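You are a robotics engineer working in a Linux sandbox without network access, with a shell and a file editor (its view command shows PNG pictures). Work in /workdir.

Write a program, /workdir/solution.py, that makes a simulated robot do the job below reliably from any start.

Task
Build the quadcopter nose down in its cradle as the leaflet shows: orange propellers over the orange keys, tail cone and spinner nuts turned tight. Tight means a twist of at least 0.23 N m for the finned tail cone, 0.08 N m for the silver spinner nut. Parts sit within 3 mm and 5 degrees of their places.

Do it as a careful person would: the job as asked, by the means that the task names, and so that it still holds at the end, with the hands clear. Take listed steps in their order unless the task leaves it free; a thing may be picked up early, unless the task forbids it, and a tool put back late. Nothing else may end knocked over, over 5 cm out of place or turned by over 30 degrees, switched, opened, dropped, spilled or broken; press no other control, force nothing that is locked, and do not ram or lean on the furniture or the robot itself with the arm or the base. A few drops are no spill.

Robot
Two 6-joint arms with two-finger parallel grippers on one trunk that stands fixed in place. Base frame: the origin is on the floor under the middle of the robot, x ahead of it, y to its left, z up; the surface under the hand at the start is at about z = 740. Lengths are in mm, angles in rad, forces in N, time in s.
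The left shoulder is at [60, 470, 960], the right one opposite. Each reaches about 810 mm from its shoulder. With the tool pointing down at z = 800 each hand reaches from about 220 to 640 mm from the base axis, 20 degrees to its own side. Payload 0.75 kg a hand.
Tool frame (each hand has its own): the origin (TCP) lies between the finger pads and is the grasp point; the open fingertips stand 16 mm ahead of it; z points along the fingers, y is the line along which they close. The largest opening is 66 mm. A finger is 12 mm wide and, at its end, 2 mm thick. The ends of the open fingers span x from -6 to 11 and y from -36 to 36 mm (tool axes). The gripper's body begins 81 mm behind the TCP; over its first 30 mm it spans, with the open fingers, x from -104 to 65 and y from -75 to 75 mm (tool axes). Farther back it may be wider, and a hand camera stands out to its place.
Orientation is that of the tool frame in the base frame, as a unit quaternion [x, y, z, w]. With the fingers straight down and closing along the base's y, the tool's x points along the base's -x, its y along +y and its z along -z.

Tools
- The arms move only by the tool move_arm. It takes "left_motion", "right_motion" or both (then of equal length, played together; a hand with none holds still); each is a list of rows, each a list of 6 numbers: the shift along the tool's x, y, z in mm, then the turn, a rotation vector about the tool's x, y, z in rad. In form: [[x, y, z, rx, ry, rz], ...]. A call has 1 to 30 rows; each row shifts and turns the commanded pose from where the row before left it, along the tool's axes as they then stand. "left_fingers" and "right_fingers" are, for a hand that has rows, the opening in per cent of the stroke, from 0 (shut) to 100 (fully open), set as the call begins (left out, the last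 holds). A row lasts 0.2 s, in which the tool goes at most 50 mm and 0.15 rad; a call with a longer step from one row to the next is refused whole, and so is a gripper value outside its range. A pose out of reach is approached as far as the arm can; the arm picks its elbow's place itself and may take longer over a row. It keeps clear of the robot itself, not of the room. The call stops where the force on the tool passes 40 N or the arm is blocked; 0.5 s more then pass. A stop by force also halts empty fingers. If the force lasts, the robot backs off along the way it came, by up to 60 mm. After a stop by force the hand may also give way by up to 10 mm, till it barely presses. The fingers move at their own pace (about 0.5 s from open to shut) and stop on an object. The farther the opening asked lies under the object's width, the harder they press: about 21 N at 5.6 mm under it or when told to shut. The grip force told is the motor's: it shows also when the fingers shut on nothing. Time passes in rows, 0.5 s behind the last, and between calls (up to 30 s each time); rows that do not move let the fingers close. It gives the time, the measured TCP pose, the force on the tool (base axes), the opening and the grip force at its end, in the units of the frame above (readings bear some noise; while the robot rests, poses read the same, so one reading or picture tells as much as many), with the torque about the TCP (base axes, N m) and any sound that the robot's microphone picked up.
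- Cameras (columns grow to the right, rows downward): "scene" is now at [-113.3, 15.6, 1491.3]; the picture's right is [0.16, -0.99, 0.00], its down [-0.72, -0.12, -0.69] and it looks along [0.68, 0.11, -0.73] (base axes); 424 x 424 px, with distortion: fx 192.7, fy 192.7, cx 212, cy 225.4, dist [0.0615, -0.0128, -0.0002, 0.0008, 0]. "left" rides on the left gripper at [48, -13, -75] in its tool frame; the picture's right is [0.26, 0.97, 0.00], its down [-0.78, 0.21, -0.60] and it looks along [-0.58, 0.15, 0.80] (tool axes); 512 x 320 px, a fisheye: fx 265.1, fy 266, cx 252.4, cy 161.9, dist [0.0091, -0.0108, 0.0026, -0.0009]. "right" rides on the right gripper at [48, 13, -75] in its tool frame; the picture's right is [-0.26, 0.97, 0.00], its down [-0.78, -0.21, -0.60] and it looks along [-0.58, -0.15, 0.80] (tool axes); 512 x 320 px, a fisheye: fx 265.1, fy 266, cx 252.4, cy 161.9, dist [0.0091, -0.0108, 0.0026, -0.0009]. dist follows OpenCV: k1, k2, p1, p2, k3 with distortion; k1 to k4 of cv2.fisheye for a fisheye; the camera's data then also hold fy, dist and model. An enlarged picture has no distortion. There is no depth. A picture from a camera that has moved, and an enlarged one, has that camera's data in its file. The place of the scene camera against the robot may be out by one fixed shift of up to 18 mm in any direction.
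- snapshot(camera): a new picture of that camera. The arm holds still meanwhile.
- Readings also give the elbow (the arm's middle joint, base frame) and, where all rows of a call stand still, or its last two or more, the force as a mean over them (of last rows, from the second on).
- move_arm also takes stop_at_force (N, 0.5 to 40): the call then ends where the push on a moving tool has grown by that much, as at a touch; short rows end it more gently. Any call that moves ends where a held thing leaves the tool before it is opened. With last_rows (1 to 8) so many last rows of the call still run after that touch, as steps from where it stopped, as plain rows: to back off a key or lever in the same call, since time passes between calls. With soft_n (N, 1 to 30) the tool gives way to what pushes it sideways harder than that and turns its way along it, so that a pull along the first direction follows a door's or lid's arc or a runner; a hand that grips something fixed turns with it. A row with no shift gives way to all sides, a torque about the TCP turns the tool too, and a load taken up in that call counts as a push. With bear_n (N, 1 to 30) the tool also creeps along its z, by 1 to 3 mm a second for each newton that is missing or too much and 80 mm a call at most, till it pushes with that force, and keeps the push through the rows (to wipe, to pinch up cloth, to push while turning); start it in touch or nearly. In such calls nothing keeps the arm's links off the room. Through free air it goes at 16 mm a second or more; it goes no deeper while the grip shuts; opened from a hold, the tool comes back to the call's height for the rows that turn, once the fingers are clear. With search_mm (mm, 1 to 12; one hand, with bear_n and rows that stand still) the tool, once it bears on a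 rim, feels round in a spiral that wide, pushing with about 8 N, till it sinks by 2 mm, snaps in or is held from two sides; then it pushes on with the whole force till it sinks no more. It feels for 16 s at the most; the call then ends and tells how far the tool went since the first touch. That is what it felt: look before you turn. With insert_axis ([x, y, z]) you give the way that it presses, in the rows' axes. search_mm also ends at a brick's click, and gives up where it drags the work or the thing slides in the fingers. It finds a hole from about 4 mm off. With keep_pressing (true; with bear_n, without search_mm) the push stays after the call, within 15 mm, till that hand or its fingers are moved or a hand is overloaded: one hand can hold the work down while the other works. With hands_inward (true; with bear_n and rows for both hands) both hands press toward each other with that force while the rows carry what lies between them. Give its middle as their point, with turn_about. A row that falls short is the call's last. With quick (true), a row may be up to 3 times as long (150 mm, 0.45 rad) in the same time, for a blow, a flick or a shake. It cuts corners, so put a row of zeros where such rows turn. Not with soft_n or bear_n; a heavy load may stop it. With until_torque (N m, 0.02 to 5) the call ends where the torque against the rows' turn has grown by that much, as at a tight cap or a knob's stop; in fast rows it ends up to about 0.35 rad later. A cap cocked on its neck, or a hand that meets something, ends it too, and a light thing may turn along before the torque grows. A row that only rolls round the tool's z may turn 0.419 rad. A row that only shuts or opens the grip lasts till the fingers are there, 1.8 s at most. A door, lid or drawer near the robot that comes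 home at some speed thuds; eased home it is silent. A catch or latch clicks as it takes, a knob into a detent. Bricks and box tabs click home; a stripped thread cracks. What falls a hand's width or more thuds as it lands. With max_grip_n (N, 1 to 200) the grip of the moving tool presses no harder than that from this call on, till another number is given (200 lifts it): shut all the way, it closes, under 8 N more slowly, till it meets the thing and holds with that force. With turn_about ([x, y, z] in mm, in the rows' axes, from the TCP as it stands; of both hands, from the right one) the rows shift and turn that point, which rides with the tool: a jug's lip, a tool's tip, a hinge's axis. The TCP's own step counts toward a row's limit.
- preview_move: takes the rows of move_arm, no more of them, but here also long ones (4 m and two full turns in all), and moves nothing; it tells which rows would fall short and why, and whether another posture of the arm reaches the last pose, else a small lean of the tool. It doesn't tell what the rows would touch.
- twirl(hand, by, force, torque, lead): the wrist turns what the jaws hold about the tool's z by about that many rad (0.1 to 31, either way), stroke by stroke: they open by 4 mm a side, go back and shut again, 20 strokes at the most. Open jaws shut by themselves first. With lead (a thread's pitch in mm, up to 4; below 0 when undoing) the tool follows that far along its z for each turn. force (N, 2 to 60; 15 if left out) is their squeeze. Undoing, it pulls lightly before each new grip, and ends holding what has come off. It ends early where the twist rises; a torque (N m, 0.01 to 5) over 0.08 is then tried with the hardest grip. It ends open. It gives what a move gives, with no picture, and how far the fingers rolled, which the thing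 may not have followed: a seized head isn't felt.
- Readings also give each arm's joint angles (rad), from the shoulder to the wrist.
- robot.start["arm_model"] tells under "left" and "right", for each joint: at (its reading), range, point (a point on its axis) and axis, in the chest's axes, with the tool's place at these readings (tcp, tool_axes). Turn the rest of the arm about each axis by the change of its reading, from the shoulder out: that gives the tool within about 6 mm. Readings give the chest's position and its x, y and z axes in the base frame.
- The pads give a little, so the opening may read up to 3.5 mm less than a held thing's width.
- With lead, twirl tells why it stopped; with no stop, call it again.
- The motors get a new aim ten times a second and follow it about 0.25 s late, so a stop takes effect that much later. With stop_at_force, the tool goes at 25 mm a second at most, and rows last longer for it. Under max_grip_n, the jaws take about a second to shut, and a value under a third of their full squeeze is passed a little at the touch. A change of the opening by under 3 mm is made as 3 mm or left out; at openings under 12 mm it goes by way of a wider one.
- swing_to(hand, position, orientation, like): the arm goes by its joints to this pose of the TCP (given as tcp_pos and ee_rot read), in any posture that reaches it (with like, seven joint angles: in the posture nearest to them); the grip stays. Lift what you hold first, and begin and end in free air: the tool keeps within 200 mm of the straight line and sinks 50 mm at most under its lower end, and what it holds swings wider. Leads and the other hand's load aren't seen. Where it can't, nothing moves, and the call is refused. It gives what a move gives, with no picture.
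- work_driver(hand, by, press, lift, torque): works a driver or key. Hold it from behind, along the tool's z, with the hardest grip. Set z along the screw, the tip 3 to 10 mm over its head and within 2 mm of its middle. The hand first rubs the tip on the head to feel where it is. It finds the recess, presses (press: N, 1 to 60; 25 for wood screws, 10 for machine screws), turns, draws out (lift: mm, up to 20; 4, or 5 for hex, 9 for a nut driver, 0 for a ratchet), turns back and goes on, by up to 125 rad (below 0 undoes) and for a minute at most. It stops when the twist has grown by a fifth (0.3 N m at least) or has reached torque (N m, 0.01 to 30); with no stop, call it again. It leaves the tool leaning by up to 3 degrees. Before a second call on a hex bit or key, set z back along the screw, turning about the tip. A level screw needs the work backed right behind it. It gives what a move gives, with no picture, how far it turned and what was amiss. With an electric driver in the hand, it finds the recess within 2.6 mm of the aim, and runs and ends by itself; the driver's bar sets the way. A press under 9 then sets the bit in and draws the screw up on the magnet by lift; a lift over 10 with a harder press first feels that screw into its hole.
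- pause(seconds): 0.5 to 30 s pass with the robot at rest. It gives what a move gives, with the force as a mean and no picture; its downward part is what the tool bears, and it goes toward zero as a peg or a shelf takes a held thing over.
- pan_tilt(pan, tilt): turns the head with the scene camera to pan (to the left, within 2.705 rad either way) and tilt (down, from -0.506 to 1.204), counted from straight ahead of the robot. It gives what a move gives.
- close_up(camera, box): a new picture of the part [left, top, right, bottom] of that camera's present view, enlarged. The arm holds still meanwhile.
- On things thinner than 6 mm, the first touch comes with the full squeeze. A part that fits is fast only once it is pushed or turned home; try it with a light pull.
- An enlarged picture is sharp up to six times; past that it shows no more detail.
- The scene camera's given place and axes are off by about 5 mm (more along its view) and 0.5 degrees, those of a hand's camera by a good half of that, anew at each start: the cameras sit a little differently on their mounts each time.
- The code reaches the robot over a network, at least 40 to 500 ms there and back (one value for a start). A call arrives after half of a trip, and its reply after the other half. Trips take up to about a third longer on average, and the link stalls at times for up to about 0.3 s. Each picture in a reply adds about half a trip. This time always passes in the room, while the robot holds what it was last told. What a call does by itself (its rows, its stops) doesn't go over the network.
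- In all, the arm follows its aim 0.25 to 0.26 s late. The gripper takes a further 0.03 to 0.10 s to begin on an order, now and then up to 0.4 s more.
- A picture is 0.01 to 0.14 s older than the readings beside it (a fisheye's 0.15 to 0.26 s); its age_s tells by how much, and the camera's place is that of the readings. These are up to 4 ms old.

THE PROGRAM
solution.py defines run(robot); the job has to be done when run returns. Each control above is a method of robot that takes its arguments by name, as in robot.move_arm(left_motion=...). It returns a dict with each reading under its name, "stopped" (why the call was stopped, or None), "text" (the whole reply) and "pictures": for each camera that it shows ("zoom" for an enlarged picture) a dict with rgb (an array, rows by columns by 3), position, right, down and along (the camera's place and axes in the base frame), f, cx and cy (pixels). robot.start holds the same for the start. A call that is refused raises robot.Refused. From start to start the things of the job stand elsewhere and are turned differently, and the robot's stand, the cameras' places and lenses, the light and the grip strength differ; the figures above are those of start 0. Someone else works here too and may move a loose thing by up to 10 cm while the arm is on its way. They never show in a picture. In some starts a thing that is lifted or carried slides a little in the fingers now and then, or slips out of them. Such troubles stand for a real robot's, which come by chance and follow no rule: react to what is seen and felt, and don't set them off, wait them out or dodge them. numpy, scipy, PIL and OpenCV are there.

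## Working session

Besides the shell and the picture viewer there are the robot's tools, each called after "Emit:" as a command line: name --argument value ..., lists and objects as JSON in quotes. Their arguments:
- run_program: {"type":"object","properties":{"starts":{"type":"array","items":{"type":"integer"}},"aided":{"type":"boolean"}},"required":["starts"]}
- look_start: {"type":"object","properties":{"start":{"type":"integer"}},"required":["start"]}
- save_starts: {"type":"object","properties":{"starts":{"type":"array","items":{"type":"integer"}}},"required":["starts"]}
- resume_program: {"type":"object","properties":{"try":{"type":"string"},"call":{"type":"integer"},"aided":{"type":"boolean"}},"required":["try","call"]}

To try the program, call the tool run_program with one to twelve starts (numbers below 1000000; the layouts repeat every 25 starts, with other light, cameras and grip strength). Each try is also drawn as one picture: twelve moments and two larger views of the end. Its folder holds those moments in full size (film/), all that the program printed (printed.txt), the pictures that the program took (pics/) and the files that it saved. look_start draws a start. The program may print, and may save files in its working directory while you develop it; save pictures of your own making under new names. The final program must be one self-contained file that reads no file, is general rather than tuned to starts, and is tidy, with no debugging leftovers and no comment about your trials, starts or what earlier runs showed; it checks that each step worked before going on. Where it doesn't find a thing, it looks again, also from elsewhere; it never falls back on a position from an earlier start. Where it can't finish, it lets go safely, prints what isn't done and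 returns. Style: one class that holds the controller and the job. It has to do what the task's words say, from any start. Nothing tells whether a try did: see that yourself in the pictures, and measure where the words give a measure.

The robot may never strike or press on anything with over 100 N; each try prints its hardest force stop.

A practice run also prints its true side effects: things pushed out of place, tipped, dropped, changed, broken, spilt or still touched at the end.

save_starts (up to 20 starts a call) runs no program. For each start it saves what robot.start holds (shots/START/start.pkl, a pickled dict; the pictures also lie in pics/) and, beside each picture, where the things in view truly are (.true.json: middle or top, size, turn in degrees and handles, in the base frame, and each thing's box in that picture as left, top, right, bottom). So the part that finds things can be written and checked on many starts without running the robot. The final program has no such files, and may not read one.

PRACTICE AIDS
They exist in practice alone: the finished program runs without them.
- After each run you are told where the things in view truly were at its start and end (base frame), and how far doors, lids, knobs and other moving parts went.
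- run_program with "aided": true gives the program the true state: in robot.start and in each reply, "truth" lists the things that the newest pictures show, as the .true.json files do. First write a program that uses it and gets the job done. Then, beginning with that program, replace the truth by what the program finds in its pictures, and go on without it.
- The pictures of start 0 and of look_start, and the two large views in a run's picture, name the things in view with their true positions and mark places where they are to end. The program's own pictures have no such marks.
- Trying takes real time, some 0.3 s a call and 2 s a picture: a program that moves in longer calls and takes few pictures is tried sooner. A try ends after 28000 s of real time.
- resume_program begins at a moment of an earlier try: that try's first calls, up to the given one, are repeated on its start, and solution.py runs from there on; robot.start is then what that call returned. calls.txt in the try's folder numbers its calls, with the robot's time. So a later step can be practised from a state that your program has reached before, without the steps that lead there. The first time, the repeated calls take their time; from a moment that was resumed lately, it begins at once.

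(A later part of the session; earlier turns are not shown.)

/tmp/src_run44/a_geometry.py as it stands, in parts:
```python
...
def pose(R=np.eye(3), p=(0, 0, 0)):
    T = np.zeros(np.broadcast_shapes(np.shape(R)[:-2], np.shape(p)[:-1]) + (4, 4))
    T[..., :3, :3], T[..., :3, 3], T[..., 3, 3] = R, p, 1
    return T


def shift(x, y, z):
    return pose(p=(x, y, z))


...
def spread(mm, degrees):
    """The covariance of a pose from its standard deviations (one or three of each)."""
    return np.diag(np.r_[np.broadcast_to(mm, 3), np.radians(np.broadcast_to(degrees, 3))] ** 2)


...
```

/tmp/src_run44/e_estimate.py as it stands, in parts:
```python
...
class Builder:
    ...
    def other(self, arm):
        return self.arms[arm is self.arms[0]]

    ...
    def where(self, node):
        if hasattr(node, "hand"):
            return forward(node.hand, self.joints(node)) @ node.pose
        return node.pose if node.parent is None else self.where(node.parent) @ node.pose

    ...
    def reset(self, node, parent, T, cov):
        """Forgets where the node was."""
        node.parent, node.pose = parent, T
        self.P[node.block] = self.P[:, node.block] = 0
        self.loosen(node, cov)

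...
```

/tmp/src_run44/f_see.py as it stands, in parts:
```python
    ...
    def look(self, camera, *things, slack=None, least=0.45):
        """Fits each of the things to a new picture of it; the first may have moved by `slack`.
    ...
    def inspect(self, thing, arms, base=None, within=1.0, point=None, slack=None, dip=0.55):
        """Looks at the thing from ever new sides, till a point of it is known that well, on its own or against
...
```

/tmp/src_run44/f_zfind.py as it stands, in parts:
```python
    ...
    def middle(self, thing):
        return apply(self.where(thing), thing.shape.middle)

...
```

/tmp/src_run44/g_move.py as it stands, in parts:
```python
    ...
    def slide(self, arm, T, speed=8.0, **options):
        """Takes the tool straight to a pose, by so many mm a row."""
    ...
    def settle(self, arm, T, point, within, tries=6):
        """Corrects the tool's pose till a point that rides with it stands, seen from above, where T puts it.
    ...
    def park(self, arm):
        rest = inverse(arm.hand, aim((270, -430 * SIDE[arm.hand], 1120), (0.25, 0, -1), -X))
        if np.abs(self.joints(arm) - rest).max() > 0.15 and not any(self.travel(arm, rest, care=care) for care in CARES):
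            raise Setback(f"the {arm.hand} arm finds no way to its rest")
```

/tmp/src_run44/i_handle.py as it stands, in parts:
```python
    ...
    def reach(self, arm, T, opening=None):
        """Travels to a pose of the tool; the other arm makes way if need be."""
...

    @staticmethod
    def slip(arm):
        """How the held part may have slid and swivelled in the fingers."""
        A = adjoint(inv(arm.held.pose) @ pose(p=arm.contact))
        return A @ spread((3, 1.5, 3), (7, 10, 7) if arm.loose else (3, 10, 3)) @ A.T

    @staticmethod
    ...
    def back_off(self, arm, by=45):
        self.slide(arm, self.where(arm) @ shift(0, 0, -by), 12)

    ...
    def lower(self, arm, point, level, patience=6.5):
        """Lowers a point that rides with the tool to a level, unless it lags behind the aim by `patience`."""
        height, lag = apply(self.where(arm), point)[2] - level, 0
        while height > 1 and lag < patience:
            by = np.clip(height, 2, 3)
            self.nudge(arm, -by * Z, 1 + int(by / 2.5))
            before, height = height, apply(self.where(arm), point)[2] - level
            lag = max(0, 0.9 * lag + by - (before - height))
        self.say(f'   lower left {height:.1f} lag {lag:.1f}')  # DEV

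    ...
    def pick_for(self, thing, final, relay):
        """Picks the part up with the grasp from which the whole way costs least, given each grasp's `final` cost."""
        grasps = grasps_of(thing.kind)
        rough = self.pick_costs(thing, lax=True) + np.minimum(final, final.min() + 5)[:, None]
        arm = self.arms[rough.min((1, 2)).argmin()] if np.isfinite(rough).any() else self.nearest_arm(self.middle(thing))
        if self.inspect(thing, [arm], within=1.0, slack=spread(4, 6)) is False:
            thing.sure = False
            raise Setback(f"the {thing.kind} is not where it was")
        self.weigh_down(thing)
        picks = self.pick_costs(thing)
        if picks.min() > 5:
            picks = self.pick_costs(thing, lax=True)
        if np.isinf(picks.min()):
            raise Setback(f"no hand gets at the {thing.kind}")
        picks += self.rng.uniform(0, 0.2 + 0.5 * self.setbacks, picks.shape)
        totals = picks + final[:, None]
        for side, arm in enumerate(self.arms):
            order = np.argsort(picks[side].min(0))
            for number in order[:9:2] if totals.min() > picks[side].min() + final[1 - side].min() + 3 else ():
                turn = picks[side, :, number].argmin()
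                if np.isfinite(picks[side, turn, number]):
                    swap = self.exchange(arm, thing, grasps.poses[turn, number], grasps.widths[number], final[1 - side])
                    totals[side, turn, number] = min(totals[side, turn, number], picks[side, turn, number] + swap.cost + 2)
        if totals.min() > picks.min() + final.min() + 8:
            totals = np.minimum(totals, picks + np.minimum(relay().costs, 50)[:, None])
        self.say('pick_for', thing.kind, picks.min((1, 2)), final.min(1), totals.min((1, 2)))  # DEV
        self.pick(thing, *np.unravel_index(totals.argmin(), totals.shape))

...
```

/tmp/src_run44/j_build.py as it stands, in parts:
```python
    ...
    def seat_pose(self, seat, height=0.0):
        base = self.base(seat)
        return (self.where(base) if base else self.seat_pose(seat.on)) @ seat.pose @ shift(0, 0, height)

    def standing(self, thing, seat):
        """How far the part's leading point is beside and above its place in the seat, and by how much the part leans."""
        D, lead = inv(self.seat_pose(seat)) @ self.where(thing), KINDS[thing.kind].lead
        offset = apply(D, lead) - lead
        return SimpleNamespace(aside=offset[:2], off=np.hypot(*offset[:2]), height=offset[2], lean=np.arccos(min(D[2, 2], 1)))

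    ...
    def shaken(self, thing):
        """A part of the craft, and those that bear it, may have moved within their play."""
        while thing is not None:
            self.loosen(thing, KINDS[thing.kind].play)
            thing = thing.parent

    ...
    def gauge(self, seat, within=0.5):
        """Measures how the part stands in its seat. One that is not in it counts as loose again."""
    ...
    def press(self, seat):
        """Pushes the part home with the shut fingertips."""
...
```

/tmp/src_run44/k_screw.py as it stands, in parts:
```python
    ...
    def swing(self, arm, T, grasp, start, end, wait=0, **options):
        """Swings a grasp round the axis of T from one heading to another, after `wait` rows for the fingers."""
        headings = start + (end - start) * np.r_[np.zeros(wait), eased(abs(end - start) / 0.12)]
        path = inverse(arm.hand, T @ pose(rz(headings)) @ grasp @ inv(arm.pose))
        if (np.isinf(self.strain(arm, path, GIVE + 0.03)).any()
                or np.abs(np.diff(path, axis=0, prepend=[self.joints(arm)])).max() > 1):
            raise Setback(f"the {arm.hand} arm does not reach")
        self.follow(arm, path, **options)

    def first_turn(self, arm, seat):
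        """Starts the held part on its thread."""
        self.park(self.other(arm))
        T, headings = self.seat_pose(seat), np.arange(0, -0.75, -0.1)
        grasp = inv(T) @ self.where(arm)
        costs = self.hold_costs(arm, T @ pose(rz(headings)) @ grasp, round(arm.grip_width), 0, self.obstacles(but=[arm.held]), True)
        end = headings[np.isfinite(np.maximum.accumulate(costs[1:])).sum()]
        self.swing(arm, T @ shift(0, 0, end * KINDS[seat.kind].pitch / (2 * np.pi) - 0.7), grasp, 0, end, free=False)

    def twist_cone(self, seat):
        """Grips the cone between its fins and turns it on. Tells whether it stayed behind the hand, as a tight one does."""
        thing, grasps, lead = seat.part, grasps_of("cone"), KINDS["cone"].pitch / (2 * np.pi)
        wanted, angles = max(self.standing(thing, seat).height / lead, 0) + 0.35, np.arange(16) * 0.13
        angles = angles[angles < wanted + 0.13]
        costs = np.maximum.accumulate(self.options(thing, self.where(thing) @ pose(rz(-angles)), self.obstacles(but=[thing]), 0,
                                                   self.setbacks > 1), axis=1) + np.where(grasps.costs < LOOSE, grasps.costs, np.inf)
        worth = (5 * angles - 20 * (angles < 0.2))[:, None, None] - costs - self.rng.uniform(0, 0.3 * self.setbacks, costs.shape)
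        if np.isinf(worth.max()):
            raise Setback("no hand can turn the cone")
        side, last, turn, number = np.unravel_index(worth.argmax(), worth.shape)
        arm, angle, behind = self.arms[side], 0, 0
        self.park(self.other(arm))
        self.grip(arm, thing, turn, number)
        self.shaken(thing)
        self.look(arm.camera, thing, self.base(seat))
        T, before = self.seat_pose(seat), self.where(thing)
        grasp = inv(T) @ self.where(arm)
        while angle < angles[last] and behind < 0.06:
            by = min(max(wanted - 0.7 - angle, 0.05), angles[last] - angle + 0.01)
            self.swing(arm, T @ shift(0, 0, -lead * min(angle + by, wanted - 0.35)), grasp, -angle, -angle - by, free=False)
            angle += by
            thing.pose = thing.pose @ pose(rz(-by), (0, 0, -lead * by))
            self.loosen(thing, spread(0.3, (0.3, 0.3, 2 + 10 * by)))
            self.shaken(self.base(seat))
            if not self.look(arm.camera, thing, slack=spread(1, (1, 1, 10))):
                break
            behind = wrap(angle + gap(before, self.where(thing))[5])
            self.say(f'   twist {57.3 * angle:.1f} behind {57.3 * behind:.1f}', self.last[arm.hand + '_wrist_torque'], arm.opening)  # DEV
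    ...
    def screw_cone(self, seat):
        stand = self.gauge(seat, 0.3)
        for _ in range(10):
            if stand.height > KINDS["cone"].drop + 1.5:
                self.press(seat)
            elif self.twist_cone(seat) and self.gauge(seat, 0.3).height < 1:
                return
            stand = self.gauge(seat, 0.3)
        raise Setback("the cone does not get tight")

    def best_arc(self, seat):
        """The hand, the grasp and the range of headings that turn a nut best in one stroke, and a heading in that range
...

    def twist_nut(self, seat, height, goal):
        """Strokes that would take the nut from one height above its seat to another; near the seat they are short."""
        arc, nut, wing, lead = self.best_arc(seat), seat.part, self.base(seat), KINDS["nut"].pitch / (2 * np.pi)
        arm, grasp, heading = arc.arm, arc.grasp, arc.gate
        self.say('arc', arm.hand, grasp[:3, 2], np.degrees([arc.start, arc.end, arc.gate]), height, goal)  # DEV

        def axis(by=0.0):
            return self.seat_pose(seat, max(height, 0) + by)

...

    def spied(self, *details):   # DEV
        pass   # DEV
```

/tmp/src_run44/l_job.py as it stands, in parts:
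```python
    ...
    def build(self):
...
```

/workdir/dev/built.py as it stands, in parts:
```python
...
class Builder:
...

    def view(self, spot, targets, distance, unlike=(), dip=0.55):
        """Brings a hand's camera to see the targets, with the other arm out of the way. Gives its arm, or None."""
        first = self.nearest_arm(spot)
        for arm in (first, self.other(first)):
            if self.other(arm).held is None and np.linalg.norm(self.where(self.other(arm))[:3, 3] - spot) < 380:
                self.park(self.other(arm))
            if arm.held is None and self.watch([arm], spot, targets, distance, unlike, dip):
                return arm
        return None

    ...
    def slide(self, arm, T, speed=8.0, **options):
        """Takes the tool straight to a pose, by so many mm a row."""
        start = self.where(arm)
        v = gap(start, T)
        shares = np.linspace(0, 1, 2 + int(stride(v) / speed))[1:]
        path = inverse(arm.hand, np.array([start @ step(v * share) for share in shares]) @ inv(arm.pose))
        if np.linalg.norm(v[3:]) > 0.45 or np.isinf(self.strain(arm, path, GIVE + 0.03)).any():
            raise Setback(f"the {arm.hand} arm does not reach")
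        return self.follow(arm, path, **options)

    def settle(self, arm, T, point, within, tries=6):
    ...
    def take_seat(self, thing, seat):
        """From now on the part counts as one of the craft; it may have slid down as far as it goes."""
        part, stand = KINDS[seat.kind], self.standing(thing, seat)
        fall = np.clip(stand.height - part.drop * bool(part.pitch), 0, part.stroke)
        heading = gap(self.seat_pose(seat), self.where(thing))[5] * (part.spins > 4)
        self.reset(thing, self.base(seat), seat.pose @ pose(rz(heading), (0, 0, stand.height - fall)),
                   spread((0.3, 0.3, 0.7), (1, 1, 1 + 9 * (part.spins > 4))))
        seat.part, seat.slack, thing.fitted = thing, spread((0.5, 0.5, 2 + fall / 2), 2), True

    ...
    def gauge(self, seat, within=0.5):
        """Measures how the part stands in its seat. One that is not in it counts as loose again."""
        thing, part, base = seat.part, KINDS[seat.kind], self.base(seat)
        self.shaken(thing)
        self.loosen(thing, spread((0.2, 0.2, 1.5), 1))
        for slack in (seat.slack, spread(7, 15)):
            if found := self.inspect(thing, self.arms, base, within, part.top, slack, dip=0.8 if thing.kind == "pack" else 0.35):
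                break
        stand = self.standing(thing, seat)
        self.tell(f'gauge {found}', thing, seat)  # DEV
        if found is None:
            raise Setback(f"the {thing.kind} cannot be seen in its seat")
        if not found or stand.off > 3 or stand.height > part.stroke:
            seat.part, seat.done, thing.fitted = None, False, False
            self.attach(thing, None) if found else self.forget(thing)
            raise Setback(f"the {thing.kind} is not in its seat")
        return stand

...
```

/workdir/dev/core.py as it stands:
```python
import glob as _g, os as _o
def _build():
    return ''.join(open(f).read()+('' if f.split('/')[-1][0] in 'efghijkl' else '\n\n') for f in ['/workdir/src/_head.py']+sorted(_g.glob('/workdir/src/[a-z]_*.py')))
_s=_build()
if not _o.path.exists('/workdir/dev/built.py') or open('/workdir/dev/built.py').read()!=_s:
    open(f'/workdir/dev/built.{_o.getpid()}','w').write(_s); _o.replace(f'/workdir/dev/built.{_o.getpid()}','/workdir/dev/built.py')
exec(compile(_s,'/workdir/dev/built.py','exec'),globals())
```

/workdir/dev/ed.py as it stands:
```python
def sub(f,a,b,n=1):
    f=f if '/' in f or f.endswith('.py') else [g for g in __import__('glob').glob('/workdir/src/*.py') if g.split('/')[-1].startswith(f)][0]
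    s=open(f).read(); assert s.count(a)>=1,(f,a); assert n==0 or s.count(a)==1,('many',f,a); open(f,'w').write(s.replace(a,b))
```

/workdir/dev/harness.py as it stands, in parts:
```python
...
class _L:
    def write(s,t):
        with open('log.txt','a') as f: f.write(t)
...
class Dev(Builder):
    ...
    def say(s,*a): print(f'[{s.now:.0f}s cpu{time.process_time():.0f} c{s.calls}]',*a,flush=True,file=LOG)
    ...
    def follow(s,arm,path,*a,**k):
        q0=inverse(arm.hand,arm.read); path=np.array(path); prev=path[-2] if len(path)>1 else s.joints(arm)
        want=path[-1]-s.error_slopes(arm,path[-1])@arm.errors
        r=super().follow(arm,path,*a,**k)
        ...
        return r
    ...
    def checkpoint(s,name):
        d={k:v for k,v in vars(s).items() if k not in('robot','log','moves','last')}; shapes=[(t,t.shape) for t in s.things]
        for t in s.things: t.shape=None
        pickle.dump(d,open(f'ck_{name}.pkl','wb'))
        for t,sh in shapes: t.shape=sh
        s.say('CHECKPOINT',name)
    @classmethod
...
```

```bash
cd /workdir; cat > /tmp/e1.py <<'EOF'
import sys; sys.path.insert(0,'/workdir/dev')
from ed import sub
s=open('src/k_screw.py').read()
a=s.index('    def twist_nut('); b=s.index('    def spied(')
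s=s[:a]+'''    def twist_nut(self, seat):
        """Runs the nut down its thread, and goes on in short strokes, in which the fingers slide round it once it is tight.

        It ends where the wrist feels that stroke after stroke, or else a turn and a half beyond the thread's length."""
        arc, nut, wing, lead = self.best_arc(seat), seat.part, self.base(seat), KINDS["nut"].pitch / (2 * np.pi)
        arm, grasp, heading, running, twists = arc.arm, arc.grasp, arc.gate, [], []
        self.say('arc', arm.hand, grasp[:3, 2], np.degrees([arc.start, arc.end, arc.gate]), np.degrees(seat.turned))  # DEV

        def axis(by=0.0):
            return self.seat_pose(seat, lead * max(self.thread_left(seat), 0) + by)

        self.park(self.other(arm))
        self.reach(arm, axis() @ pose(rz(heading)) @ grasp @ shift(0, 0, -28), NUT_OPENING)
        self.look(arm.camera, wing, nut)
        self.slide(arm, axis() @ pose(rz(heading)) @ grasp)
        for count in itertools.count():
            left = self.thread_left(seat)
            felt = left < -1 and len(running) > 3 and len(twists) > 5 and sorted(twists[-6:])[1] > np.median(running[-12:]) + 0.055
            if felt or left < -3 * np.pi:
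                break
            start = min(arc.end + max(left - 1.5, 0.6), arc.start)
            self.swing(arm, axis(), grasp, heading, start, 2, opening=NUT_OPENING)
            if count % 3 == 0 or left < 0:
                self.reset(nut, wing, inv(self.where(wing)) @ axis(), spread((0.2, 0.2, 0.7), (1, 1, 0.1)))
                self.shaken(wing)
                if self.look(arm.camera, wing, nut) is False:
                    raise Setback("the motor is not seen under the nut")
            self.settle(arm, axis() @ pose(rz(start)) @ grasp, (PAD_X, 0, 13), 1.6, 3)
            heading = arc.end
            reply = self.swing(arm, axis(-1), grasp, start, heading, 3, opening=0, free=False)
            self.say(f'   stroke {57.3 * left:.0f}', gap(axis(-1) @ pose(rz(heading)) @ grasp, self.where(arm))[:3], arm.opening, self.last[arm.hand + '_wrist_torque'], self.spied('nut', self.middle(nut)))  # DEV
            if not 11.5 < arm.opening < 18:
                raise Setback("the fingers missed the nut")
            (running if left > 2.5 else twists).append(reply[arm.hand + "_wrist_torque"][2])
            seat.turned += start - heading
        self.swing(arm, axis(), grasp, heading, arc.gate, 2, opening=NUT_OPENING)
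        self.back_off(arm, 28)

    def screw_nut(self, seat):
        """Turns the nut tight; while it is seen to stand above its seat, the count of its turns is put back."""
        part = KINDS["nut"]
        self.gauge(seat, 0.3)
        for _ in range(4):
            self.twist_nut(seat)
            if any((height := self.gauge(seat, 0.25).height) < 1.3 for _ in range(2)):
                return
            seat.turned = 2 * np.pi * max(part.drop - height, 0) / part.pitch
        raise Setback("the nut does not get tight")

'''+s[b:]
open('src/k_screw.py','w').write(s)
sub('k_','        self.follow(arm, path, **options)\n','        return self.follow(arm, path, **options)\n')
sub('k_','''    def first_turn(''','''    @staticmethod
    def thread_left(seat):
        """By how much the part has yet to be turned till it is home."""
        return 2 * np.pi * KINDS[seat.kind].drop / KINDS[seat.kind].pitch - seat.turned

    def first_turn(''')
sub('k_','''        wanted, angles = max(self.standing(thing, seat).height / lead, 0) + 0.35, np.arange(16) * 0.13
        angles = angles[angles < wanted + 0.13]
''','''        seat.turned = -gap(self.seat_pose(seat), self.where(thing))[5]
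        left = max(self.thread_left(seat), 0)
        angles = np.arange(0, left + 0.45, 0.13)[:16]
''')
sub('k_','by = min(max(wanted - 0.7 - angle, 0.05),','by = min(max(left - 0.17 - angle, 0.05),')
sub('k_','min(angle + by, wanted - 0.35))','min(angle + by, left))')
sub('k_','''        stand = self.gauge(seat, 0.3)
        for _ in range(10):
            if stand.height > KINDS["cone"].drop + 1.5:
                self.press(seat)
            elif self.twist_cone(seat) and self.gauge(seat, 0.3).height < 1:
                return
            stand = self.gauge(seat, 0.3)
        raise''','''        """Turns the cone till it stops, and sees that it is down and has come to the end of its thread."""
        stopped = False
        for tried in range(10):
            height = self.gauge(seat, 0.3).height
            seat.turned = -gap(self.seat_pose(seat), self.where(seat.part))[5]
            if stopped and height < 2 and self.thread_left(seat) < 0.1 * tried:
                return
            if height > KINDS["cone"].drop + 2:
                self.press(seat)
            else:
                stopped = self.twist_cone(seat)
        raise''')
sub('k_','''        seat.turned = -gap(self.seat_pose(seat), self.where(thing))[5]
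        left = max''','''        left = max''')
sub('j_','seat.part, seat.slack, thing.fitted = thing, spread((0.5, 0.5, 2 + fall / 2), 2), True','seat.part, seat.turned, seat.slack, thing.fitted = thing, -heading, spread((0.5, 0.5, 2 + fall / 2), 2), True')
sub('j_','''        """Measures how the part stands in its seat. One that is not in it counts as loose again."""
        thing, part, base = seat.part, KINDS[seat.kind], self.base(seat)
''','''        """Measures how the part stands in its seat. One that is not in it counts as loose again, unless its thread holds it."""
        thing, part, base, held = seat.part, KINDS[seat.kind], self.base(seat), seat.turned > 2 * np.pi
''')
sub('j_','for slack in (seat.slack, spread(7, 15)):','for slack in (seat.slack, seat.slack if held else spread(7, 15)):')
sub('j_','''        if found is None:
            raise Setback(f"the {thing.kind} cannot be seen in its seat")
        if not found or stand.off > 3 or stand.height > part.stroke:
''','''        if found is None and not held:
            raise Setback(f"the {thing.kind} cannot be seen in its seat")
        if not held and (not found or stand.off > 3 or stand.height > part.stroke):
''')
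sub('i_','by = np.clip(height, 2, 3)','by = np.clip(height / 2, min(max(height, 2), 3), 6)')
sub('i_','''        if self.inspect(thing, [arm], within=1.0''','''        self.make_way(self.other(arm), self.middle(thing))
        if self.inspect(thing, [arm], within=1.0''')
sub('f_z','''            if self.other(arm).held is None and np.linalg.norm(self.where(self.other(arm))[:3, 3] - spot) < 380:
                self.park(self.other(arm))
''','''            self.make_way(self.other(arm), spot)
''')
sub('f_z','''    def view(self, spot''','''    def make_way(self, arm, spot):
        if arm.held is None and np.linalg.norm(self.where(arm)[:3, 3] - spot) < 380:
            self.park(arm)

    def view(self, spot''')
sub('dev/harness.py',"s.say('CHECKPOINT',name)","s.say('CHECKPOINT',name,__import__('resource').getrusage(0).ru_maxrss//1024,'MB')")
EOF
python3 /tmp/e1.py; grep -n "def lower" -A10 src/i_handle.py; sed -n 1,70p src/k_screw.py | tail -45; free -m
```

```text
90:    def lower(self, arm, point, level, patience=6.5):
91-        """Lowers a point that rides with the tool to a level, unless it lags behind the aim by `patience`."""
92-        height, lag = apply(self.where(arm), point)[2] - level, 0
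93-        while height > 1 and lag < patience:
94-            by = np.clip(height / 2, min(max(height, 2), 3), 6)
95-            self.nudge(arm, -by * Z, 1 + int(by / 2.5))
96-            before, height = height, apply(self.where(arm), point)[2] - level
97-            lag = max(0, 0.9 * lag + by - (before - height))
98-        self.say(f'   lower left {height:.1f} lag {lag:.1f}')  # DEV
99-
100-    def pick(self, thing, side, turn, number):

    def twist_cone(self, seat):
        """Grips the cone between its fins and turns it on. Tells whether it stayed behind the hand, as a tight one does."""
        thing, grasps, lead = seat.part, grasps_of("cone"), KINDS["cone"].pitch / (2 * np.pi)
        left = max(self.thread_left(seat), 0)
        angles = np.arange(0, left + 0.45, 0.13)[:16]
        costs = np.maximum.accumulate(self.options(thing, self.where(thing) @ pose(rz(-angles)), self.obstacles(but=[thing]), 0,
                                                   self.setbacks > 1), axis=1) + np.where(grasps.costs < LOOSE, grasps.costs, np.inf)
        worth = (5 * angles - 20 * (angles < 0.2))[:, None, None] - costs - self.rng.uniform(0, 0.3 * self.setbacks, costs.shape)
        if np.isinf(worth.max()):
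            raise Setback("no hand can turn the cone")
        side, last, turn, number = np.unravel_index(worth.argmax(), worth.shape)
        arm, angle, behind = self.arms[side], 0, 0
        self.park(self.other(arm))
        self.grip(arm, thing, turn, number)
        self.shaken(thing)
        self.look(arm.camera, thing, self.base(seat))
        T, before = self.seat_pose(seat), self.where(thing)
        grasp = inv(T) @ self.where(arm)
        while angle < angles[last] and behind < 0.06:
            by = min(max(left - 0.17 - angle, 0.05), angles[last] - angle + 0.01)
            self.swing(arm, T @ shift(0, 0, -lead * min(angle + by, left)), grasp, -angle, -angle - by, free=False)
            angle += by
            thing.pose = thing.pose @ pose(rz(-by), (0, 0, -lead * by))
            self.loosen(thing, spread(0.3, (0.3, 0.3, 2 + 10 * by)))
            self.shaken(self.base(seat))
            if not self.look(arm.camera, thing, slack=spread(1, (1, 1, 10))):
                break
            behind = wrap(angle + gap(before, self.where(thing))[5])
            self.say(f'   twist {57.3 * angle:.1f} behind {57.3 * behind:.1f}', self.last[arm.hand + '_wrist_torque'], arm.opening)  # DEV
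        self.set_fingers(arm, STROKE)
        self.back_off(arm)
        return behind >= 0.06

    def screw_cone(self, seat):
        """Turns the cone till it stops, and sees that it is down and has come to the end of its thread."""
        stopped = False
        for tried in range(10):
            height = self.gauge(seat, 0.3).height
            seat.turned = -gap(self.seat_pose(seat), self.where(seat.part))[5]
            if stopped and height < 2 and self.thread_left(seat) < 0.1 * tried:
                return
            if height > KINDS["cone"].drop + 2:
                self.press(seat)
            else:
               total        used        free      shared  buff/cache   available
Mem:            3984         321        3706          13         161        3662
Swap:              0           0           0
```

```bash
cd /workdir; cat > solution.py <<'EOF'
import sys; sys.path.insert(0,'/workdir/dev')
from harness import *
@guarded
def run(robot,box):
    b=Dev(robot); box.append(b); b.in_row=5; b.patience=14; b.build()
EOF
python3 -c "import solution; print('ok')"
```

```text
ok
```

Emit:
run_program --starts '[2,3,4,9,11,13,14,21]' --aided true

```text
start 2: the program ran to its end; ended at 2876 s after 1798 calls; force stops 0; side effects: none; picture: runs/045_start2/film.png
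truly, at the start (base frame, mm): keyed fuselage middle [503.0, -144.0, 832.0], turned -92.0 degrees; green slim pack middle [592.0, -51.0, 770.0], turned -77.0 degrees; round controller middle [322.0, 39.0, 753.0], turned 162.0 degrees; motor wing middle [545.0, 264.0, 775.0], turned 8.0 degrees; orange propeller middle [373.0, -140.0, 761.0], turned -72.0 degrees; motor wing middle [353.0, 147.0, 775.0], turned 113.0 degrees; white propeller middle [369.0, -247.0, 761.0], turned -72.0 degrees; motor wing middle [537.0, 399.0, 757.0], turned -8.0 degrees; orange propeller middle [423.0, -141.0, 761.0], turned -72.0 degrees; motor wing middle [597.0, 181.0, 775.0], turned -24.0 degrees; white propeller middle [419.0, -248.0, 761.0], turned -72.0 degrees; finned tail cone middle [567.0, -276.0, 778.0], turned -124.0 degrees; silver spinner nut middle [472.0, -67.0, 749.0], turned -95.0 degrees; silver spinner nut middle [328.0, -311.0, 755.0], turned -101.0 degrees; silver spinner nut middle [525.0, -7.0, 749.0], turned -121.0 degrees; craft parts holder middle [400.0, -215.0, 752.0], turned -92.0 degrees
truly, at the end (base frame, mm): keyed fuselage middle [490.0, 100.0, 838.0], turned -91.0 degrees; round controller middle [488.0, 99.0, 929.0], turned -180.0 degrees; motor wing middle [490.0, 168.0, 915.0], turned 89.0 degrees; orange propeller middle [490.0, 204.0, 946.0], turned -35.0 degrees; motor wing middle [558.0, 98.0, 916.0], turned -1.0 degrees; white propeller middle [382.0, 100.0, 943.0], turned 69.0 degrees; motor wing middle [419.0, 100.0, 913.0], turned 179.0 degrees; orange propeller middle [486.0, -7.0, 943.0], turned 34.0 degrees; motor wing middle [487.0, 29.0, 914.0], turned -91.0 degrees; white propeller middle [593.0, 97.0, 946.0], turned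 -45.0 degrees; finned tail cone middle [488.0, 98.0, 959.0], turned 149.0 degrees; silver spinner nut middle [486.0, -7.0, 956.0], turned -60.0 degrees; silver spinner nut middle [382.0, 100.0, 955.0], turned 51.0 degrees; silver spinner nut middle [594.0, 96.0, 959.0], turned -37.0 degrees; silver spinner nut middle [489.0, 204.0, 958.0], turned -75.0 degrees; wing holder middle [410.0, 406.0, 755.0], turned -81.0 degrees
/workdir/dev/built.py:1285: RuntimeWarning: Mean of empty slice.
  shares.append(seen.reshape(len(i), len(points)).mean(1))
  ret = um.true_divide(
Setback: the nut is not where it was.
Setback: the motor is not seen under the nut.
Setback: the left arm does not reach.
Setback: the left arm does not reach.
The quadcopter is built.

start 3: the program ran to its end; ended at 1915 s after 1353 calls; force stops 0; side effects: none; picture: runs/045_start3/film.png
truly, at the start (base frame, mm): keyed fuselage middle [566.0, -198.0, 832.0], turned -89.0 degrees; green slim pack middle [487.0, -476.0, 770.0], turned 175.0 degrees; round controller middle [312.0, -363.0, 757.0], turned 75.0 degrees; motor wing middle [356.0, 328.0, 777.0], turned -174.0 degrees; orange propeller middle [436.0, -199.0, 761.0], turned -69.0 degrees; motor wing middle [335.0, 9.0, 775.0], turned -95.0 degrees; white propeller middle [437.0, -306.0, 761.0], turned -69.0 degrees; motor wing middle [546.0, 124.0, 775.0], turned 79.0 degrees; orange propeller middle [486.0, -198.0, 761.0], turned -69.0 degrees; motor wing middle [403.0, 152.0, 775.0], turned 15.0 degrees; white propeller middle [487.0, -305.0, 761.0], turned -69.0 degrees; finned tail cone middle [629.0, -324.0, 779.0], turned -118.0 degrees; silver spinner nut middle [417.0, 90.0, 749.0], turned 42.0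 degrees; silver spinner nut middle [346.0, -113.0, 749.0], turned 167.0 degrees; silver spinner nut middle [335.0, -160.0, 755.0], turned 102.0 degrees; craft parts holder middle [466.0, -274.0, 752.0], turned -89.0 degrees
truly, at the end (base frame, mm): keyed fuselage middle [490.0, 0.0, 838.0], turned -90.0 degrees; green slim pack middle [490.0, 1.0, 885.0], turned -89.0 degrees; round controller middle [492.0, 0.0, 929.0], turned 0.0 degrees; motor wing middle [491.0, -69.0, 915.0], turned -90.0 degrees; orange propeller middle [491.0, 106.0, 944.0], turned -143.0 degrees; motor wing middle [560.0, 1.0, 914.0], turned 0.0 degrees; white propeller middle [596.0, 1.0, 943.0], turned -103.0 degrees; motor wing middle [491.0, 70.0, 914.0], turned 90.0 degrees; orange propeller middle [492.0, -105.0, 945.0], turned -90.0 degrees; motor wing middle [421.0, 0.0, 915.0], turned -180.0 degrees; white propeller middle [386.0, 0.0, 946.0], turned 57.0 degrees; finned tail cone middle [491.0, 0.0, 959.0], turned -164.0 degrees; silver spinner nut middle [417.0, 90.0, 749.0], turned 42.0 degrees; silver spinner nut middle [346.0, -113.0, 749.0], turned 167.0 degrees; silver spinner nut middle [597.0, 1.0, 956.0], turned 10.0 degrees; silver spinner nut middle [371.0, -228.0, 755.0], turned 99.0 degrees
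Setback: the fingers missed the nut.
Setback: the right arm does not reach.
Setback: the fingers missed the nut.
Setback: the right arm does not reach.
Setback: the motor is not seen under the nut.
Setback: the motor is not seen under the nut.
~~~~^^^^^^^^^^^^^^
  File "/workdir/dev/built.py", line 2575, in attempt
    self.troubled(error)  # DEV
    ~~~~~~~~~~~~~^^^^^^^
  File "/workdir/dev/harness.py", line 77, in troubled
    if s.ntr>getattr(s,'patience',25) or s.setbacks>=getattr(s,'in_row',9): raise KeyError('stop')
                                                                            ^^^^^^^^^^^^^^^^^^^^^^
KeyError: 'stop'

start 4: the program ran to its end; ended at 3585 s after 2025 calls; force stops 0; side effects: none; picture: runs/045_start4/film.png
truly, at the start (base frame, mm): keyed fuselage middle [491.0, -246.0, 832.0], turned -89.0 degrees; green slim pack middle [671.0, -351.0, 770.0], turned 57.0 degrees; round controller middle [335.0, -457.0, 756.0], turned -87.0 degrees; motor wing middle [348.0, 126.0, 775.0], turned -14.0 degrees; orange propeller middle [361.0, -248.0, 761.0], turned -69.0 degrees; motor wing middle [295.0, 300.0, 775.0], turned 87.0 degrees; white propeller middle [363.0, -355.0, 761.0], turned -69.0 degrees; motor wing middle [473.0, 72.0, 778.0], turned 105.0 degrees; orange propeller middle [411.0, -247.0, 761.0], turned -69.0 degrees; motor wing middle [584.0, 242.0, 754.0], turned -93.0 degrees; white propeller middle [413.0, -354.0, 761.0], turned -69.0 degrees; finned tail cone middle [488.0, -371.0, 781.0], turned -44.0 degrees; silver spinner nut middle [608.0, -156.0, 749.0], turned 19.0 degrees; silver spinner nut middle [321.0, 5.0, 749.0], turned 16.0 degrees; silver spinner nut middle [389.0, -29.0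, 749.0], turned 111.0 degrees; silver spinner nut middle [267.0, -187.0, 747.0], turned -7.0 degrees
truly, at the end (base frame, mm): keyed fuselage middle [490.0, 0.0, 838.0], turned 89.0 degrees; motor wing middle [560.0, -2.0, 914.0], turned -1.0 degrees; orange propeller middle [491.0, 104.0, 946.0], turned 36.0 degrees; motor wing middle [421.0, 0.0, 915.0], turned 179.0 degrees; white propeller middle [384.0, 0.0, 944.0], turned -130.0 degrees; motor wing middle [490.0, 68.0, 915.0], turned 89.0 degrees; orange propeller middle [489.0, -108.0, 943.0], turned 48.0 degrees; motor wing middle [489.0, -71.0, 914.0], turned -91.0 degrees; white propeller middle [595.0, -3.0, 944.0], turned -130.0 degrees; finned tail cone middle [490.0, -2.0, 959.0], turned -166.0 degrees; silver spinner nut middle [384.0, -1.0, 957.0], turned 75.0 degrees; silver spinner nut middle [491.0, 104.0, 958.0], turned -67.0 degrees; silver spinner nut middle [489.0, -107.0, 955.0], turned 160.0 degrees; silver spinner nut middle [596.0, -3.0, 957.0], turned -86.0 degrees; craft parts holder middle [393.0, -323.0, 752.0], turned -89.0 degrees
Setback: the fingers missed the nut.
Setback: the fingers missed the nut.
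Setback: the nut is not where it was.
The quadcopter is built.

start 9: the program ran to its end; ended at 2745 s after 1758 calls; force stops 0; side effects: none; picture: runs/045_start9/film.png
truly, at the start (base frame, mm): keyed fuselage middle [557.0, -102.0, 832.0], turned -88.0 degrees; green slim pack middle [357.0, -250.0, 776.0], turned 161.0 degrees; round controller middle [549.0, -191.0, 759.0], turned 83.0 degrees; motor wing middle [405.0, 266.0, 775.0], turned 76.0 degrees; orange propeller middle [427.0, -106.0, 761.0], turned -68.0 degrees; motor wing middle [592.0, 293.0, 775.0], turned -170.0 degrees; white propeller middle [430.0, -213.0, 761.0], turned -68.0 degrees; motor wing middle [650.0, 377.0, 752.0], turned -55.0 degrees; orange propeller middle [477.0, -104.0, 761.0], turned -68.0 degrees; motor wing middle [376.0, 357.0, 754.0], turned -109.0 degrees; white propeller middle [480.0, -211.0, 761.0], turned -68.0 degrees; finned tail cone middle [575.0, -312.0, 779.0], turned 19.0 degrees; silver spinner nut middle [288.0, 61.0, 749.0], turned -107.0 degrees; silver spinner nut middle [646.0, 110.0, 749.0], turned -97.0 degrees; silver spinner nut middle [469.0, 111.0, 757.0], turned -178.0 degrees; craft parts holder middle [459.0, -180.0, 752.0], turned -88.0 degrees
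truly, at the end (base frame, mm): keyed fuselage middle [490.0, 150.0, 838.0], turned -91.0 degrees; green slim pack middle [489.0, 150.0, 885.0], turned -91.0 degrees; motor wing middle [558.0, 148.0, 916.0], turned -1.0 degrees; orange propeller middle [489.0, 254.0, 945.0], turned -18.0 degrees; motor wing middle [487.0, 80.0, 914.0], turned -91.0 degrees; white propeller middle [594.0, 148.0, 946.0], turned -49.0 degrees; motor wing middle [419.0, 150.0, 913.0], turned 179.0 degrees; orange propeller middle [486.0, 43.0, 943.0], turned -155.0 degrees; motor wing middle [490.0, 219.0, 915.0], turned 89.0 degrees; white propeller middle [383.0, 150.0, 943.0], turned -124.0 degrees; finned tail cone middle [488.0, 149.0, 959.0], turned 74.0 degrees; silver spinner nut middle [489.0, 254.0, 958.0], turned -56.0 degrees; silver spinner nut middle [486.0, 43.0, 956.0], turned -99.0 degrees; silver spinner nut middle [594.0, 147.0, 959.0], turned 70.0 degrees; silver spinner nut middle [382.0, 150.0, 955.0], turned 66.0 degrees; wing holder middle [434.0, 452.0, 755.0], turned -85.0 degrees
The quadcopter is built.

start 11: the program ran to its end; ended at 3047 s after 1692 calls; force stops 0; side effects: none; picture: runs/045_start11/film.png
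truly, at the start (base frame, mm): keyed fuselage middle [594.0, -106.0, 832.0], turned -90.0 degrees; green slim pack middle [342.0, 77.0, 770.0], turned 38.0 degrees; round controller middle [349.0, -10.0, 753.0], turned -109.0 degrees; motor wing middle [561.0, 247.0, 775.0], turned -2.0 degrees; orange propeller middle [464.0, -105.0, 761.0], turned -70.0 degrees; motor wing middle [346.0, 339.0, 777.0], turned -64.0 degrees; white propeller middle [464.0, -212.0, 761.0], turned -70.0 degrees; motor wing middle [554.0, 495.0, 777.0], turned 56.0 degrees; orange propeller middle [514.0, -105.0, 761.0], turned -70.0 degrees; motor wing middle [580.0, 175.0, 775.0], turned 142.0 degrees; white propeller middle [514.0, -212.0, 761.0], turned -70.0 degrees; finned tail cone middle [646.0, -312.0, 778.0], turned 72.0 degrees; silver spinner nut middle [361.0, 220.0, 749.0], turned -163.0 degrees; silver spinner nut middle [265.0, -343.0, 749.0], turned -41.0 degrees; silver spinner nut middle [374.0, -383.0, 749.0], turned 38.0 degrees; craft parts holder middle [494.0, -180.0, 752.0], turned -90.0 degrees
truly, at the end (base frame, mm): keyed fuselage middle [490.0, 100.0, 838.0], turned -91.0 degrees; green slim pack middle [490.0, 101.0, 885.0], turned -91.0 degrees; round controller middle [490.0, 101.0, 929.0], turned -91.0 degrees; motor wing middle [489.0, 31.0, 916.0], turned -91.0 degrees; orange propeller middle [489.0, -4.0, 946.0], turned -160.0 degrees; motor wing middle [420.0, 102.0, 914.0], turned 179.0 degrees; white propeller middle [385.0, 104.0, 944.0], turned 58.0 degrees; motor wing middle [491.0, 171.0, 914.0], turned 89.0 degrees; orange propeller middle [491.0, 207.0, 943.0], turned 149.0 degrees; motor wing middle [559.0, 100.0, 915.0], turned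 -1.0 degrees; white propeller middle [595.0, 100.0, 944.0], turned 133.0 degrees; finned tail cone middle [490.0, 102.0, 959.0], turned 74.0 degrees; silver spinner nut middle [489.0, -4.0, 958.0], turned -108.0 degrees; silver spinner nut middle [491.0, 207.0, 955.0], turned 128.0 degrees; silver spinner nut middle [374.0, -383.0, 749.0], turned 38.0 degrees; wing holder middle [416.0, 422.0, 755.0], turned -76.0 degrees
Setback: the nut is not where it was.
Setback: the nut is not where it was.
Setback: the nut is not where it was.
Setback: the nut is not where it was.
Setback: the nut is not where it was.
Setback: the nut is not where it was.
Setback: the nut is not where it was.
Setback: the nut is not where it was.
Setback: the nut is not where it was.
~~~~^^^^^^^^^^^^^^
  File "/workdir/dev/built.py", line 2575, in attempt
    self.troubled(error)  # DEV
    ~~~~~~~~~~~~~^^^^^^^
  File "/workdir/dev/harness.py", line 77, in troubled
    if s.ntr>getattr(s,'patience',25) or s.setbacks>=getattr(s,'in_row',9): raise KeyError('stop')
                                                                            ^^^^^^^^^^^^^^^^^^^^^^
KeyError: 'stop'

start 13: the program ran to its end; ended at 2364 s after 1829 calls; force stops 0; side effects: none; picture: runs/045_start13/film.png
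truly, at the start (base frame, mm): keyed fuselage middle [610.0, -175.0, 832.0], turned -90.0 degrees; green slim pack middle [612.0, -352.0, 776.0], turned 105.0 degrees; round controller middle [467.0, -72.0, 753.0], turned -67.0 degrees; motor wing middle [409.0, 372.0, 759.0], turned -15.0 degrees; orange propeller middle [480.0, -175.0, 761.0], turned -70.0 degrees; motor wing middle [363.0, 93.0, 775.0], turned 99.0 degrees; white propeller middle [480.0, -282.0, 761.0], turned -70.0 degrees; motor wing middle [625.0, 366.0, 766.0], turned -171.0 degrees; orange propeller middle [530.0, -175.0, 761.0], turned -70.0 degrees; motor wing middle [446.0, 201.0, 775.0], turned -178.0 degrees; white propeller middle [530.0, -282.0, 761.0], turned -70.0 degrees; finned tail cone middle [635.0, -20.0, 775.0], turned 26.0 degrees; silver spinner nut middle [449.0, -432.0, 749.0], turned -37.0 degrees; silver spinner nut middle [319.0, -331.0, 749.0], turned 86.0 degrees; silver spinner nut middle [312.0, -156.0, 749.0], turned -173.0 degrees; craft parts holder middle [510.0, -250.0, 752.0], turned -90.0 degrees
truly, at the end (base frame, mm): keyed fuselage middle [540.0, 50.0, 838.0], turned -91.0 degrees; motor wing middle [542.0, 121.0, 914.0], turned 89.0 degrees; orange propeller middle [482.0, -174.0, 761.0], turned -70.0 degrees; motor wing middle [540.0, -19.0, 916.0], turned -91.0 degrees; white propeller middle [594.0, -319.0, 749.0], turned 0.0 degrees; motor wing middle [471.0, 53.0, 915.0], turned 179.0 degrees; orange propeller middle [532.0, -174.0, 761.0], turned -70.0 degrees; motor wing middle [610.0, 50.0, 914.0], turned -1.0 degrees; white propeller middle [418.0, -257.0, 749.0], turned -176.0 degrees; finned tail cone middle [541.0, 52.0, 959.0],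 turned -16.0 degrees; silver spinner nut middle [449.0, -432.0, 749.0], turned -37.0 degrees; silver spinner nut middle [319.0, -331.0, 749.0], turned 86.0 degrees; silver spinner nut middle [532.0, -53.0, 749.0], turned -10.0 degrees; silver spinner nut middle [312.0, -156.0, 749.0], turned -173.0 degrees; craft parts holder middle [512.0, -249.0, 752.0], turned -90.0 degrees
Setback: the fingers missed the wing.
Setback: no way is found to hold the white propeller for its seat.
Setback: no way is found to hold the white propeller for its seat.
Setback: no way is found to hold the white propeller for its seat.
Setback: no way is found to hold the white propeller for its seat.
Setback: no way is found to hold the white propeller for its seat.
Setback: no way is found to hold the white propeller for its seat.
~~~~^^^^^^^^^^^^^^
  File "/workdir/dev/built.py", line 2575, in attempt
    self.troubled(error)  # DEV
    ~~~~~~~~~~~~~^^^^^^^
  File "/workdir/dev/harness.py", line 77, in troubled
    if s.ntr>getattr(s,'patience',25) or s.setbacks>=getattr(s,'in_row',9): raise KeyError('stop')
                                                                            ^^^^^^^^^^^^^^^^^^^^^^
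KeyError: 'stop'

start 14: the program ran to its end; ended at 2985 s after 1810 calls; force stops 0; side effects: none; picture: runs/045_start14/film.png
truly, at the start (base frame, mm): keyed fuselage middle [595.0, -185.0, 832.0], turned -86.0 degrees; green slim pack middle [301.0, -209.0, 755.0], turned 166.0 degrees; round controller middle [290.0, -391.0, 753.0], turned 170.0 degrees; motor wing middle [307.0, 223.0, 777.0], turned -52.0 degrees; orange propeller middle [465.0, -194.0, 761.0], turned -66.0 degrees; motor wing middle [437.0, 269.0, 763.0], turned -24.0 degrees; white propeller middle [473.0, -300.0, 761.0], turned -66.0 degrees; motor wing middle [485.0, 132.0, 775.0], turned 80.0 degrees; orange propeller middle [515.0, -190.0, 761.0], turned -66.0 degrees; motor wing middle [582.0, 72.0, 752.0], turned -70.0 degrees; white propeller middle [522.0, -297.0, 761.0], turned -66.0 degrees; finned tail cone middle [621.0, -362.0, 781.0], turned -104.0 degrees; silver spinner nut middle [387.0, 44.0, 749.0], turned -48.0 degrees; silver spinner nut middle [306.0, -8.0, 749.0], turned 86.0 degrees; silver spinner nut middle [388.0, -107.0, 749.0], turned -38.0 degrees; craft parts holder middle [500.0, -266.0, 752.0], turned -86.0 degrees
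truly, at the end (base frame, mm): keyed fuselage middle [490.0, 0.0, 838.0], turned -90.0 degrees; green slim pack middle [490.0, -1.0, 885.0], turned -1.0 degrees; round controller middle [490.0, -2.0, 929.0], turned 89.0 degrees; motor wing middle [421.0, -1.0, 915.0], turned 180.0 degrees; orange propeller middle [490.0, -107.0, 943.0], turned -134.0 degrees; motor wing middle [490.0, 68.0, 915.0], turned 90.0 degrees; white propeller middle [596.0, -2.0, 944.0], turned -108.0 degrees; motor wing middle [560.0, -1.0, 914.0], turned 0.0 degrees; orange propeller middle [490.0, 104.0, 946.0], turned -139.0 degrees; motor wing middle [490.0, -71.0, 914.0], turned -90.0 degrees; white propeller middle [385.0, -1.0, 945.0], turned -124.0 degrees; finned tail cone middle [490.0, -2.0, 959.0], turned -165.0 degrees; silver spinner nut middle [490.0, 104.0, 958.0], turned 56.0 degrees; silver spinner nut middle [490.0, -107.0, 955.0], turned -69.0 degrees; silver spinner nut middle [596.0, -2.0, 957.0], turned 37.0 degrees; silver spinner nut middle [385.0, -1.0, 957.0], turned 7.0 degrees
The quadcopter is built.

start 21: the program ran to its end; ended at 1534 s after 1100 calls; force stops 0; side effects: none; picture: runs/045_start21/film.png
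truly, at the start (base frame, mm): keyed fuselage middle [616.0, -189.0, 832.0], turned -89.0 degrees; green slim pack middle [401.0, -197.0, 776.0], turned -35.0 degrees; round controller middle [576.0, -85.0, 753.0], turned 68.0 degrees; motor wing middle [456.0, 401.0, 757.0], turned -93.0 degrees; orange propeller middle [486.0, -191.0, 761.0], turned -69.0 degrees; motor wing middle [644.0, 187.0, 775.0], turned -102.0 degrees; white propeller middle [487.0, -298.0, 761.0], turned -69.0 degrees; motor wing middle [614.0, 453.0, 778.0], turned -133.0 degrees; orange propeller middle [536.0, -190.0, 761.0], turned -69.0 degrees; motor wing middle [505.0, 195.0, 775.0], turned 123.0 degrees; white propeller middle [537.0, -297.0, 761.0], turned -69.0 degrees; finned tail cone middle [681.0, -350.0, 779.0], turned -124.0 degrees; silver spinner nut middle [365.0, -419.0, 749.0], turned 48.0 degrees; silver spinner nut middle [478.0, -429.0, 749.0], turned 135.0 degrees; silver spinner nut middle [423.0, -97.0, 749.0], turned -41.0 degrees; silver spinner nut middle [435.0, -13.0, 749.0], turned 52.0 degrees
truly, at the end (base frame, mm): keyed fuselage middle [540.0, 50.0, 869.0], turned 177.0 degrees; green slim pack middle [401.0, -197.0, 776.0], turned -35.0 degrees; round controller middle [576.0, -85.0, 753.0], turned 68.0 degrees; motor wing middle [538.0, 549.0, 752.0], turned 117.0 degrees; orange propeller middle [486.0, -191.0, 761.0], turned -69.0 degrees; motor wing middle [644.0, 187.0, 775.0], turned -102.0 degrees; white propeller middle [487.0, -298.0, 761.0], turned -69.0 degrees; motor wing middle [614.0, 453.0, 778.0], turned -133.0 degrees; orange propeller middle [536.0, -190.0, 761.0], turned -69.0 degrees; motor wing middle [505.0, 195.0,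 775.0], turned 123.0 degrees; white propeller middle [537.0, -297.0, 761.0], turned -69.0 degrees; finned tail cone middle [681.0, -350.0, 779.0], turned -124.0 degrees; silver spinner nut middle [365.0, -419.0, 749.0], turned 48.0 degrees; silver spinner nut middle [478.0, -429.0, 749.0], turned 135.0 degrees; silver spinner nut middle [423.0, -97.0, 749.0], turned -41.0 degrees; silver spinner nut middle [435.0, -13.0, 749.0], turned 52.0 degrees
Setback: the fuselage does not go in.
Setback: the fuselage does not go in.
Setback: the fuselage does not go in.
Setback: the fuselage has slipped out.
Setback: no fuselage is found.
Setback: no fuselage is found.
~~~~^^^^^^^^^^^^^^
  File "/workdir/dev/built.py", line 2575, in attempt
    self.troubled(error)  # DEV
    ~~~~~~~~~~~~~^^^^^^^
  File "/workdir/dev/harness.py", line 77, in troubled
    if s.ntr>getattr(s,'patience',25) or s.setbacks>=getattr(s,'in_row',9): raise KeyError('stop')
                                                                            ^^^^^^^^^^^^^^^^^^^^^^
KeyError: 'stop'
```

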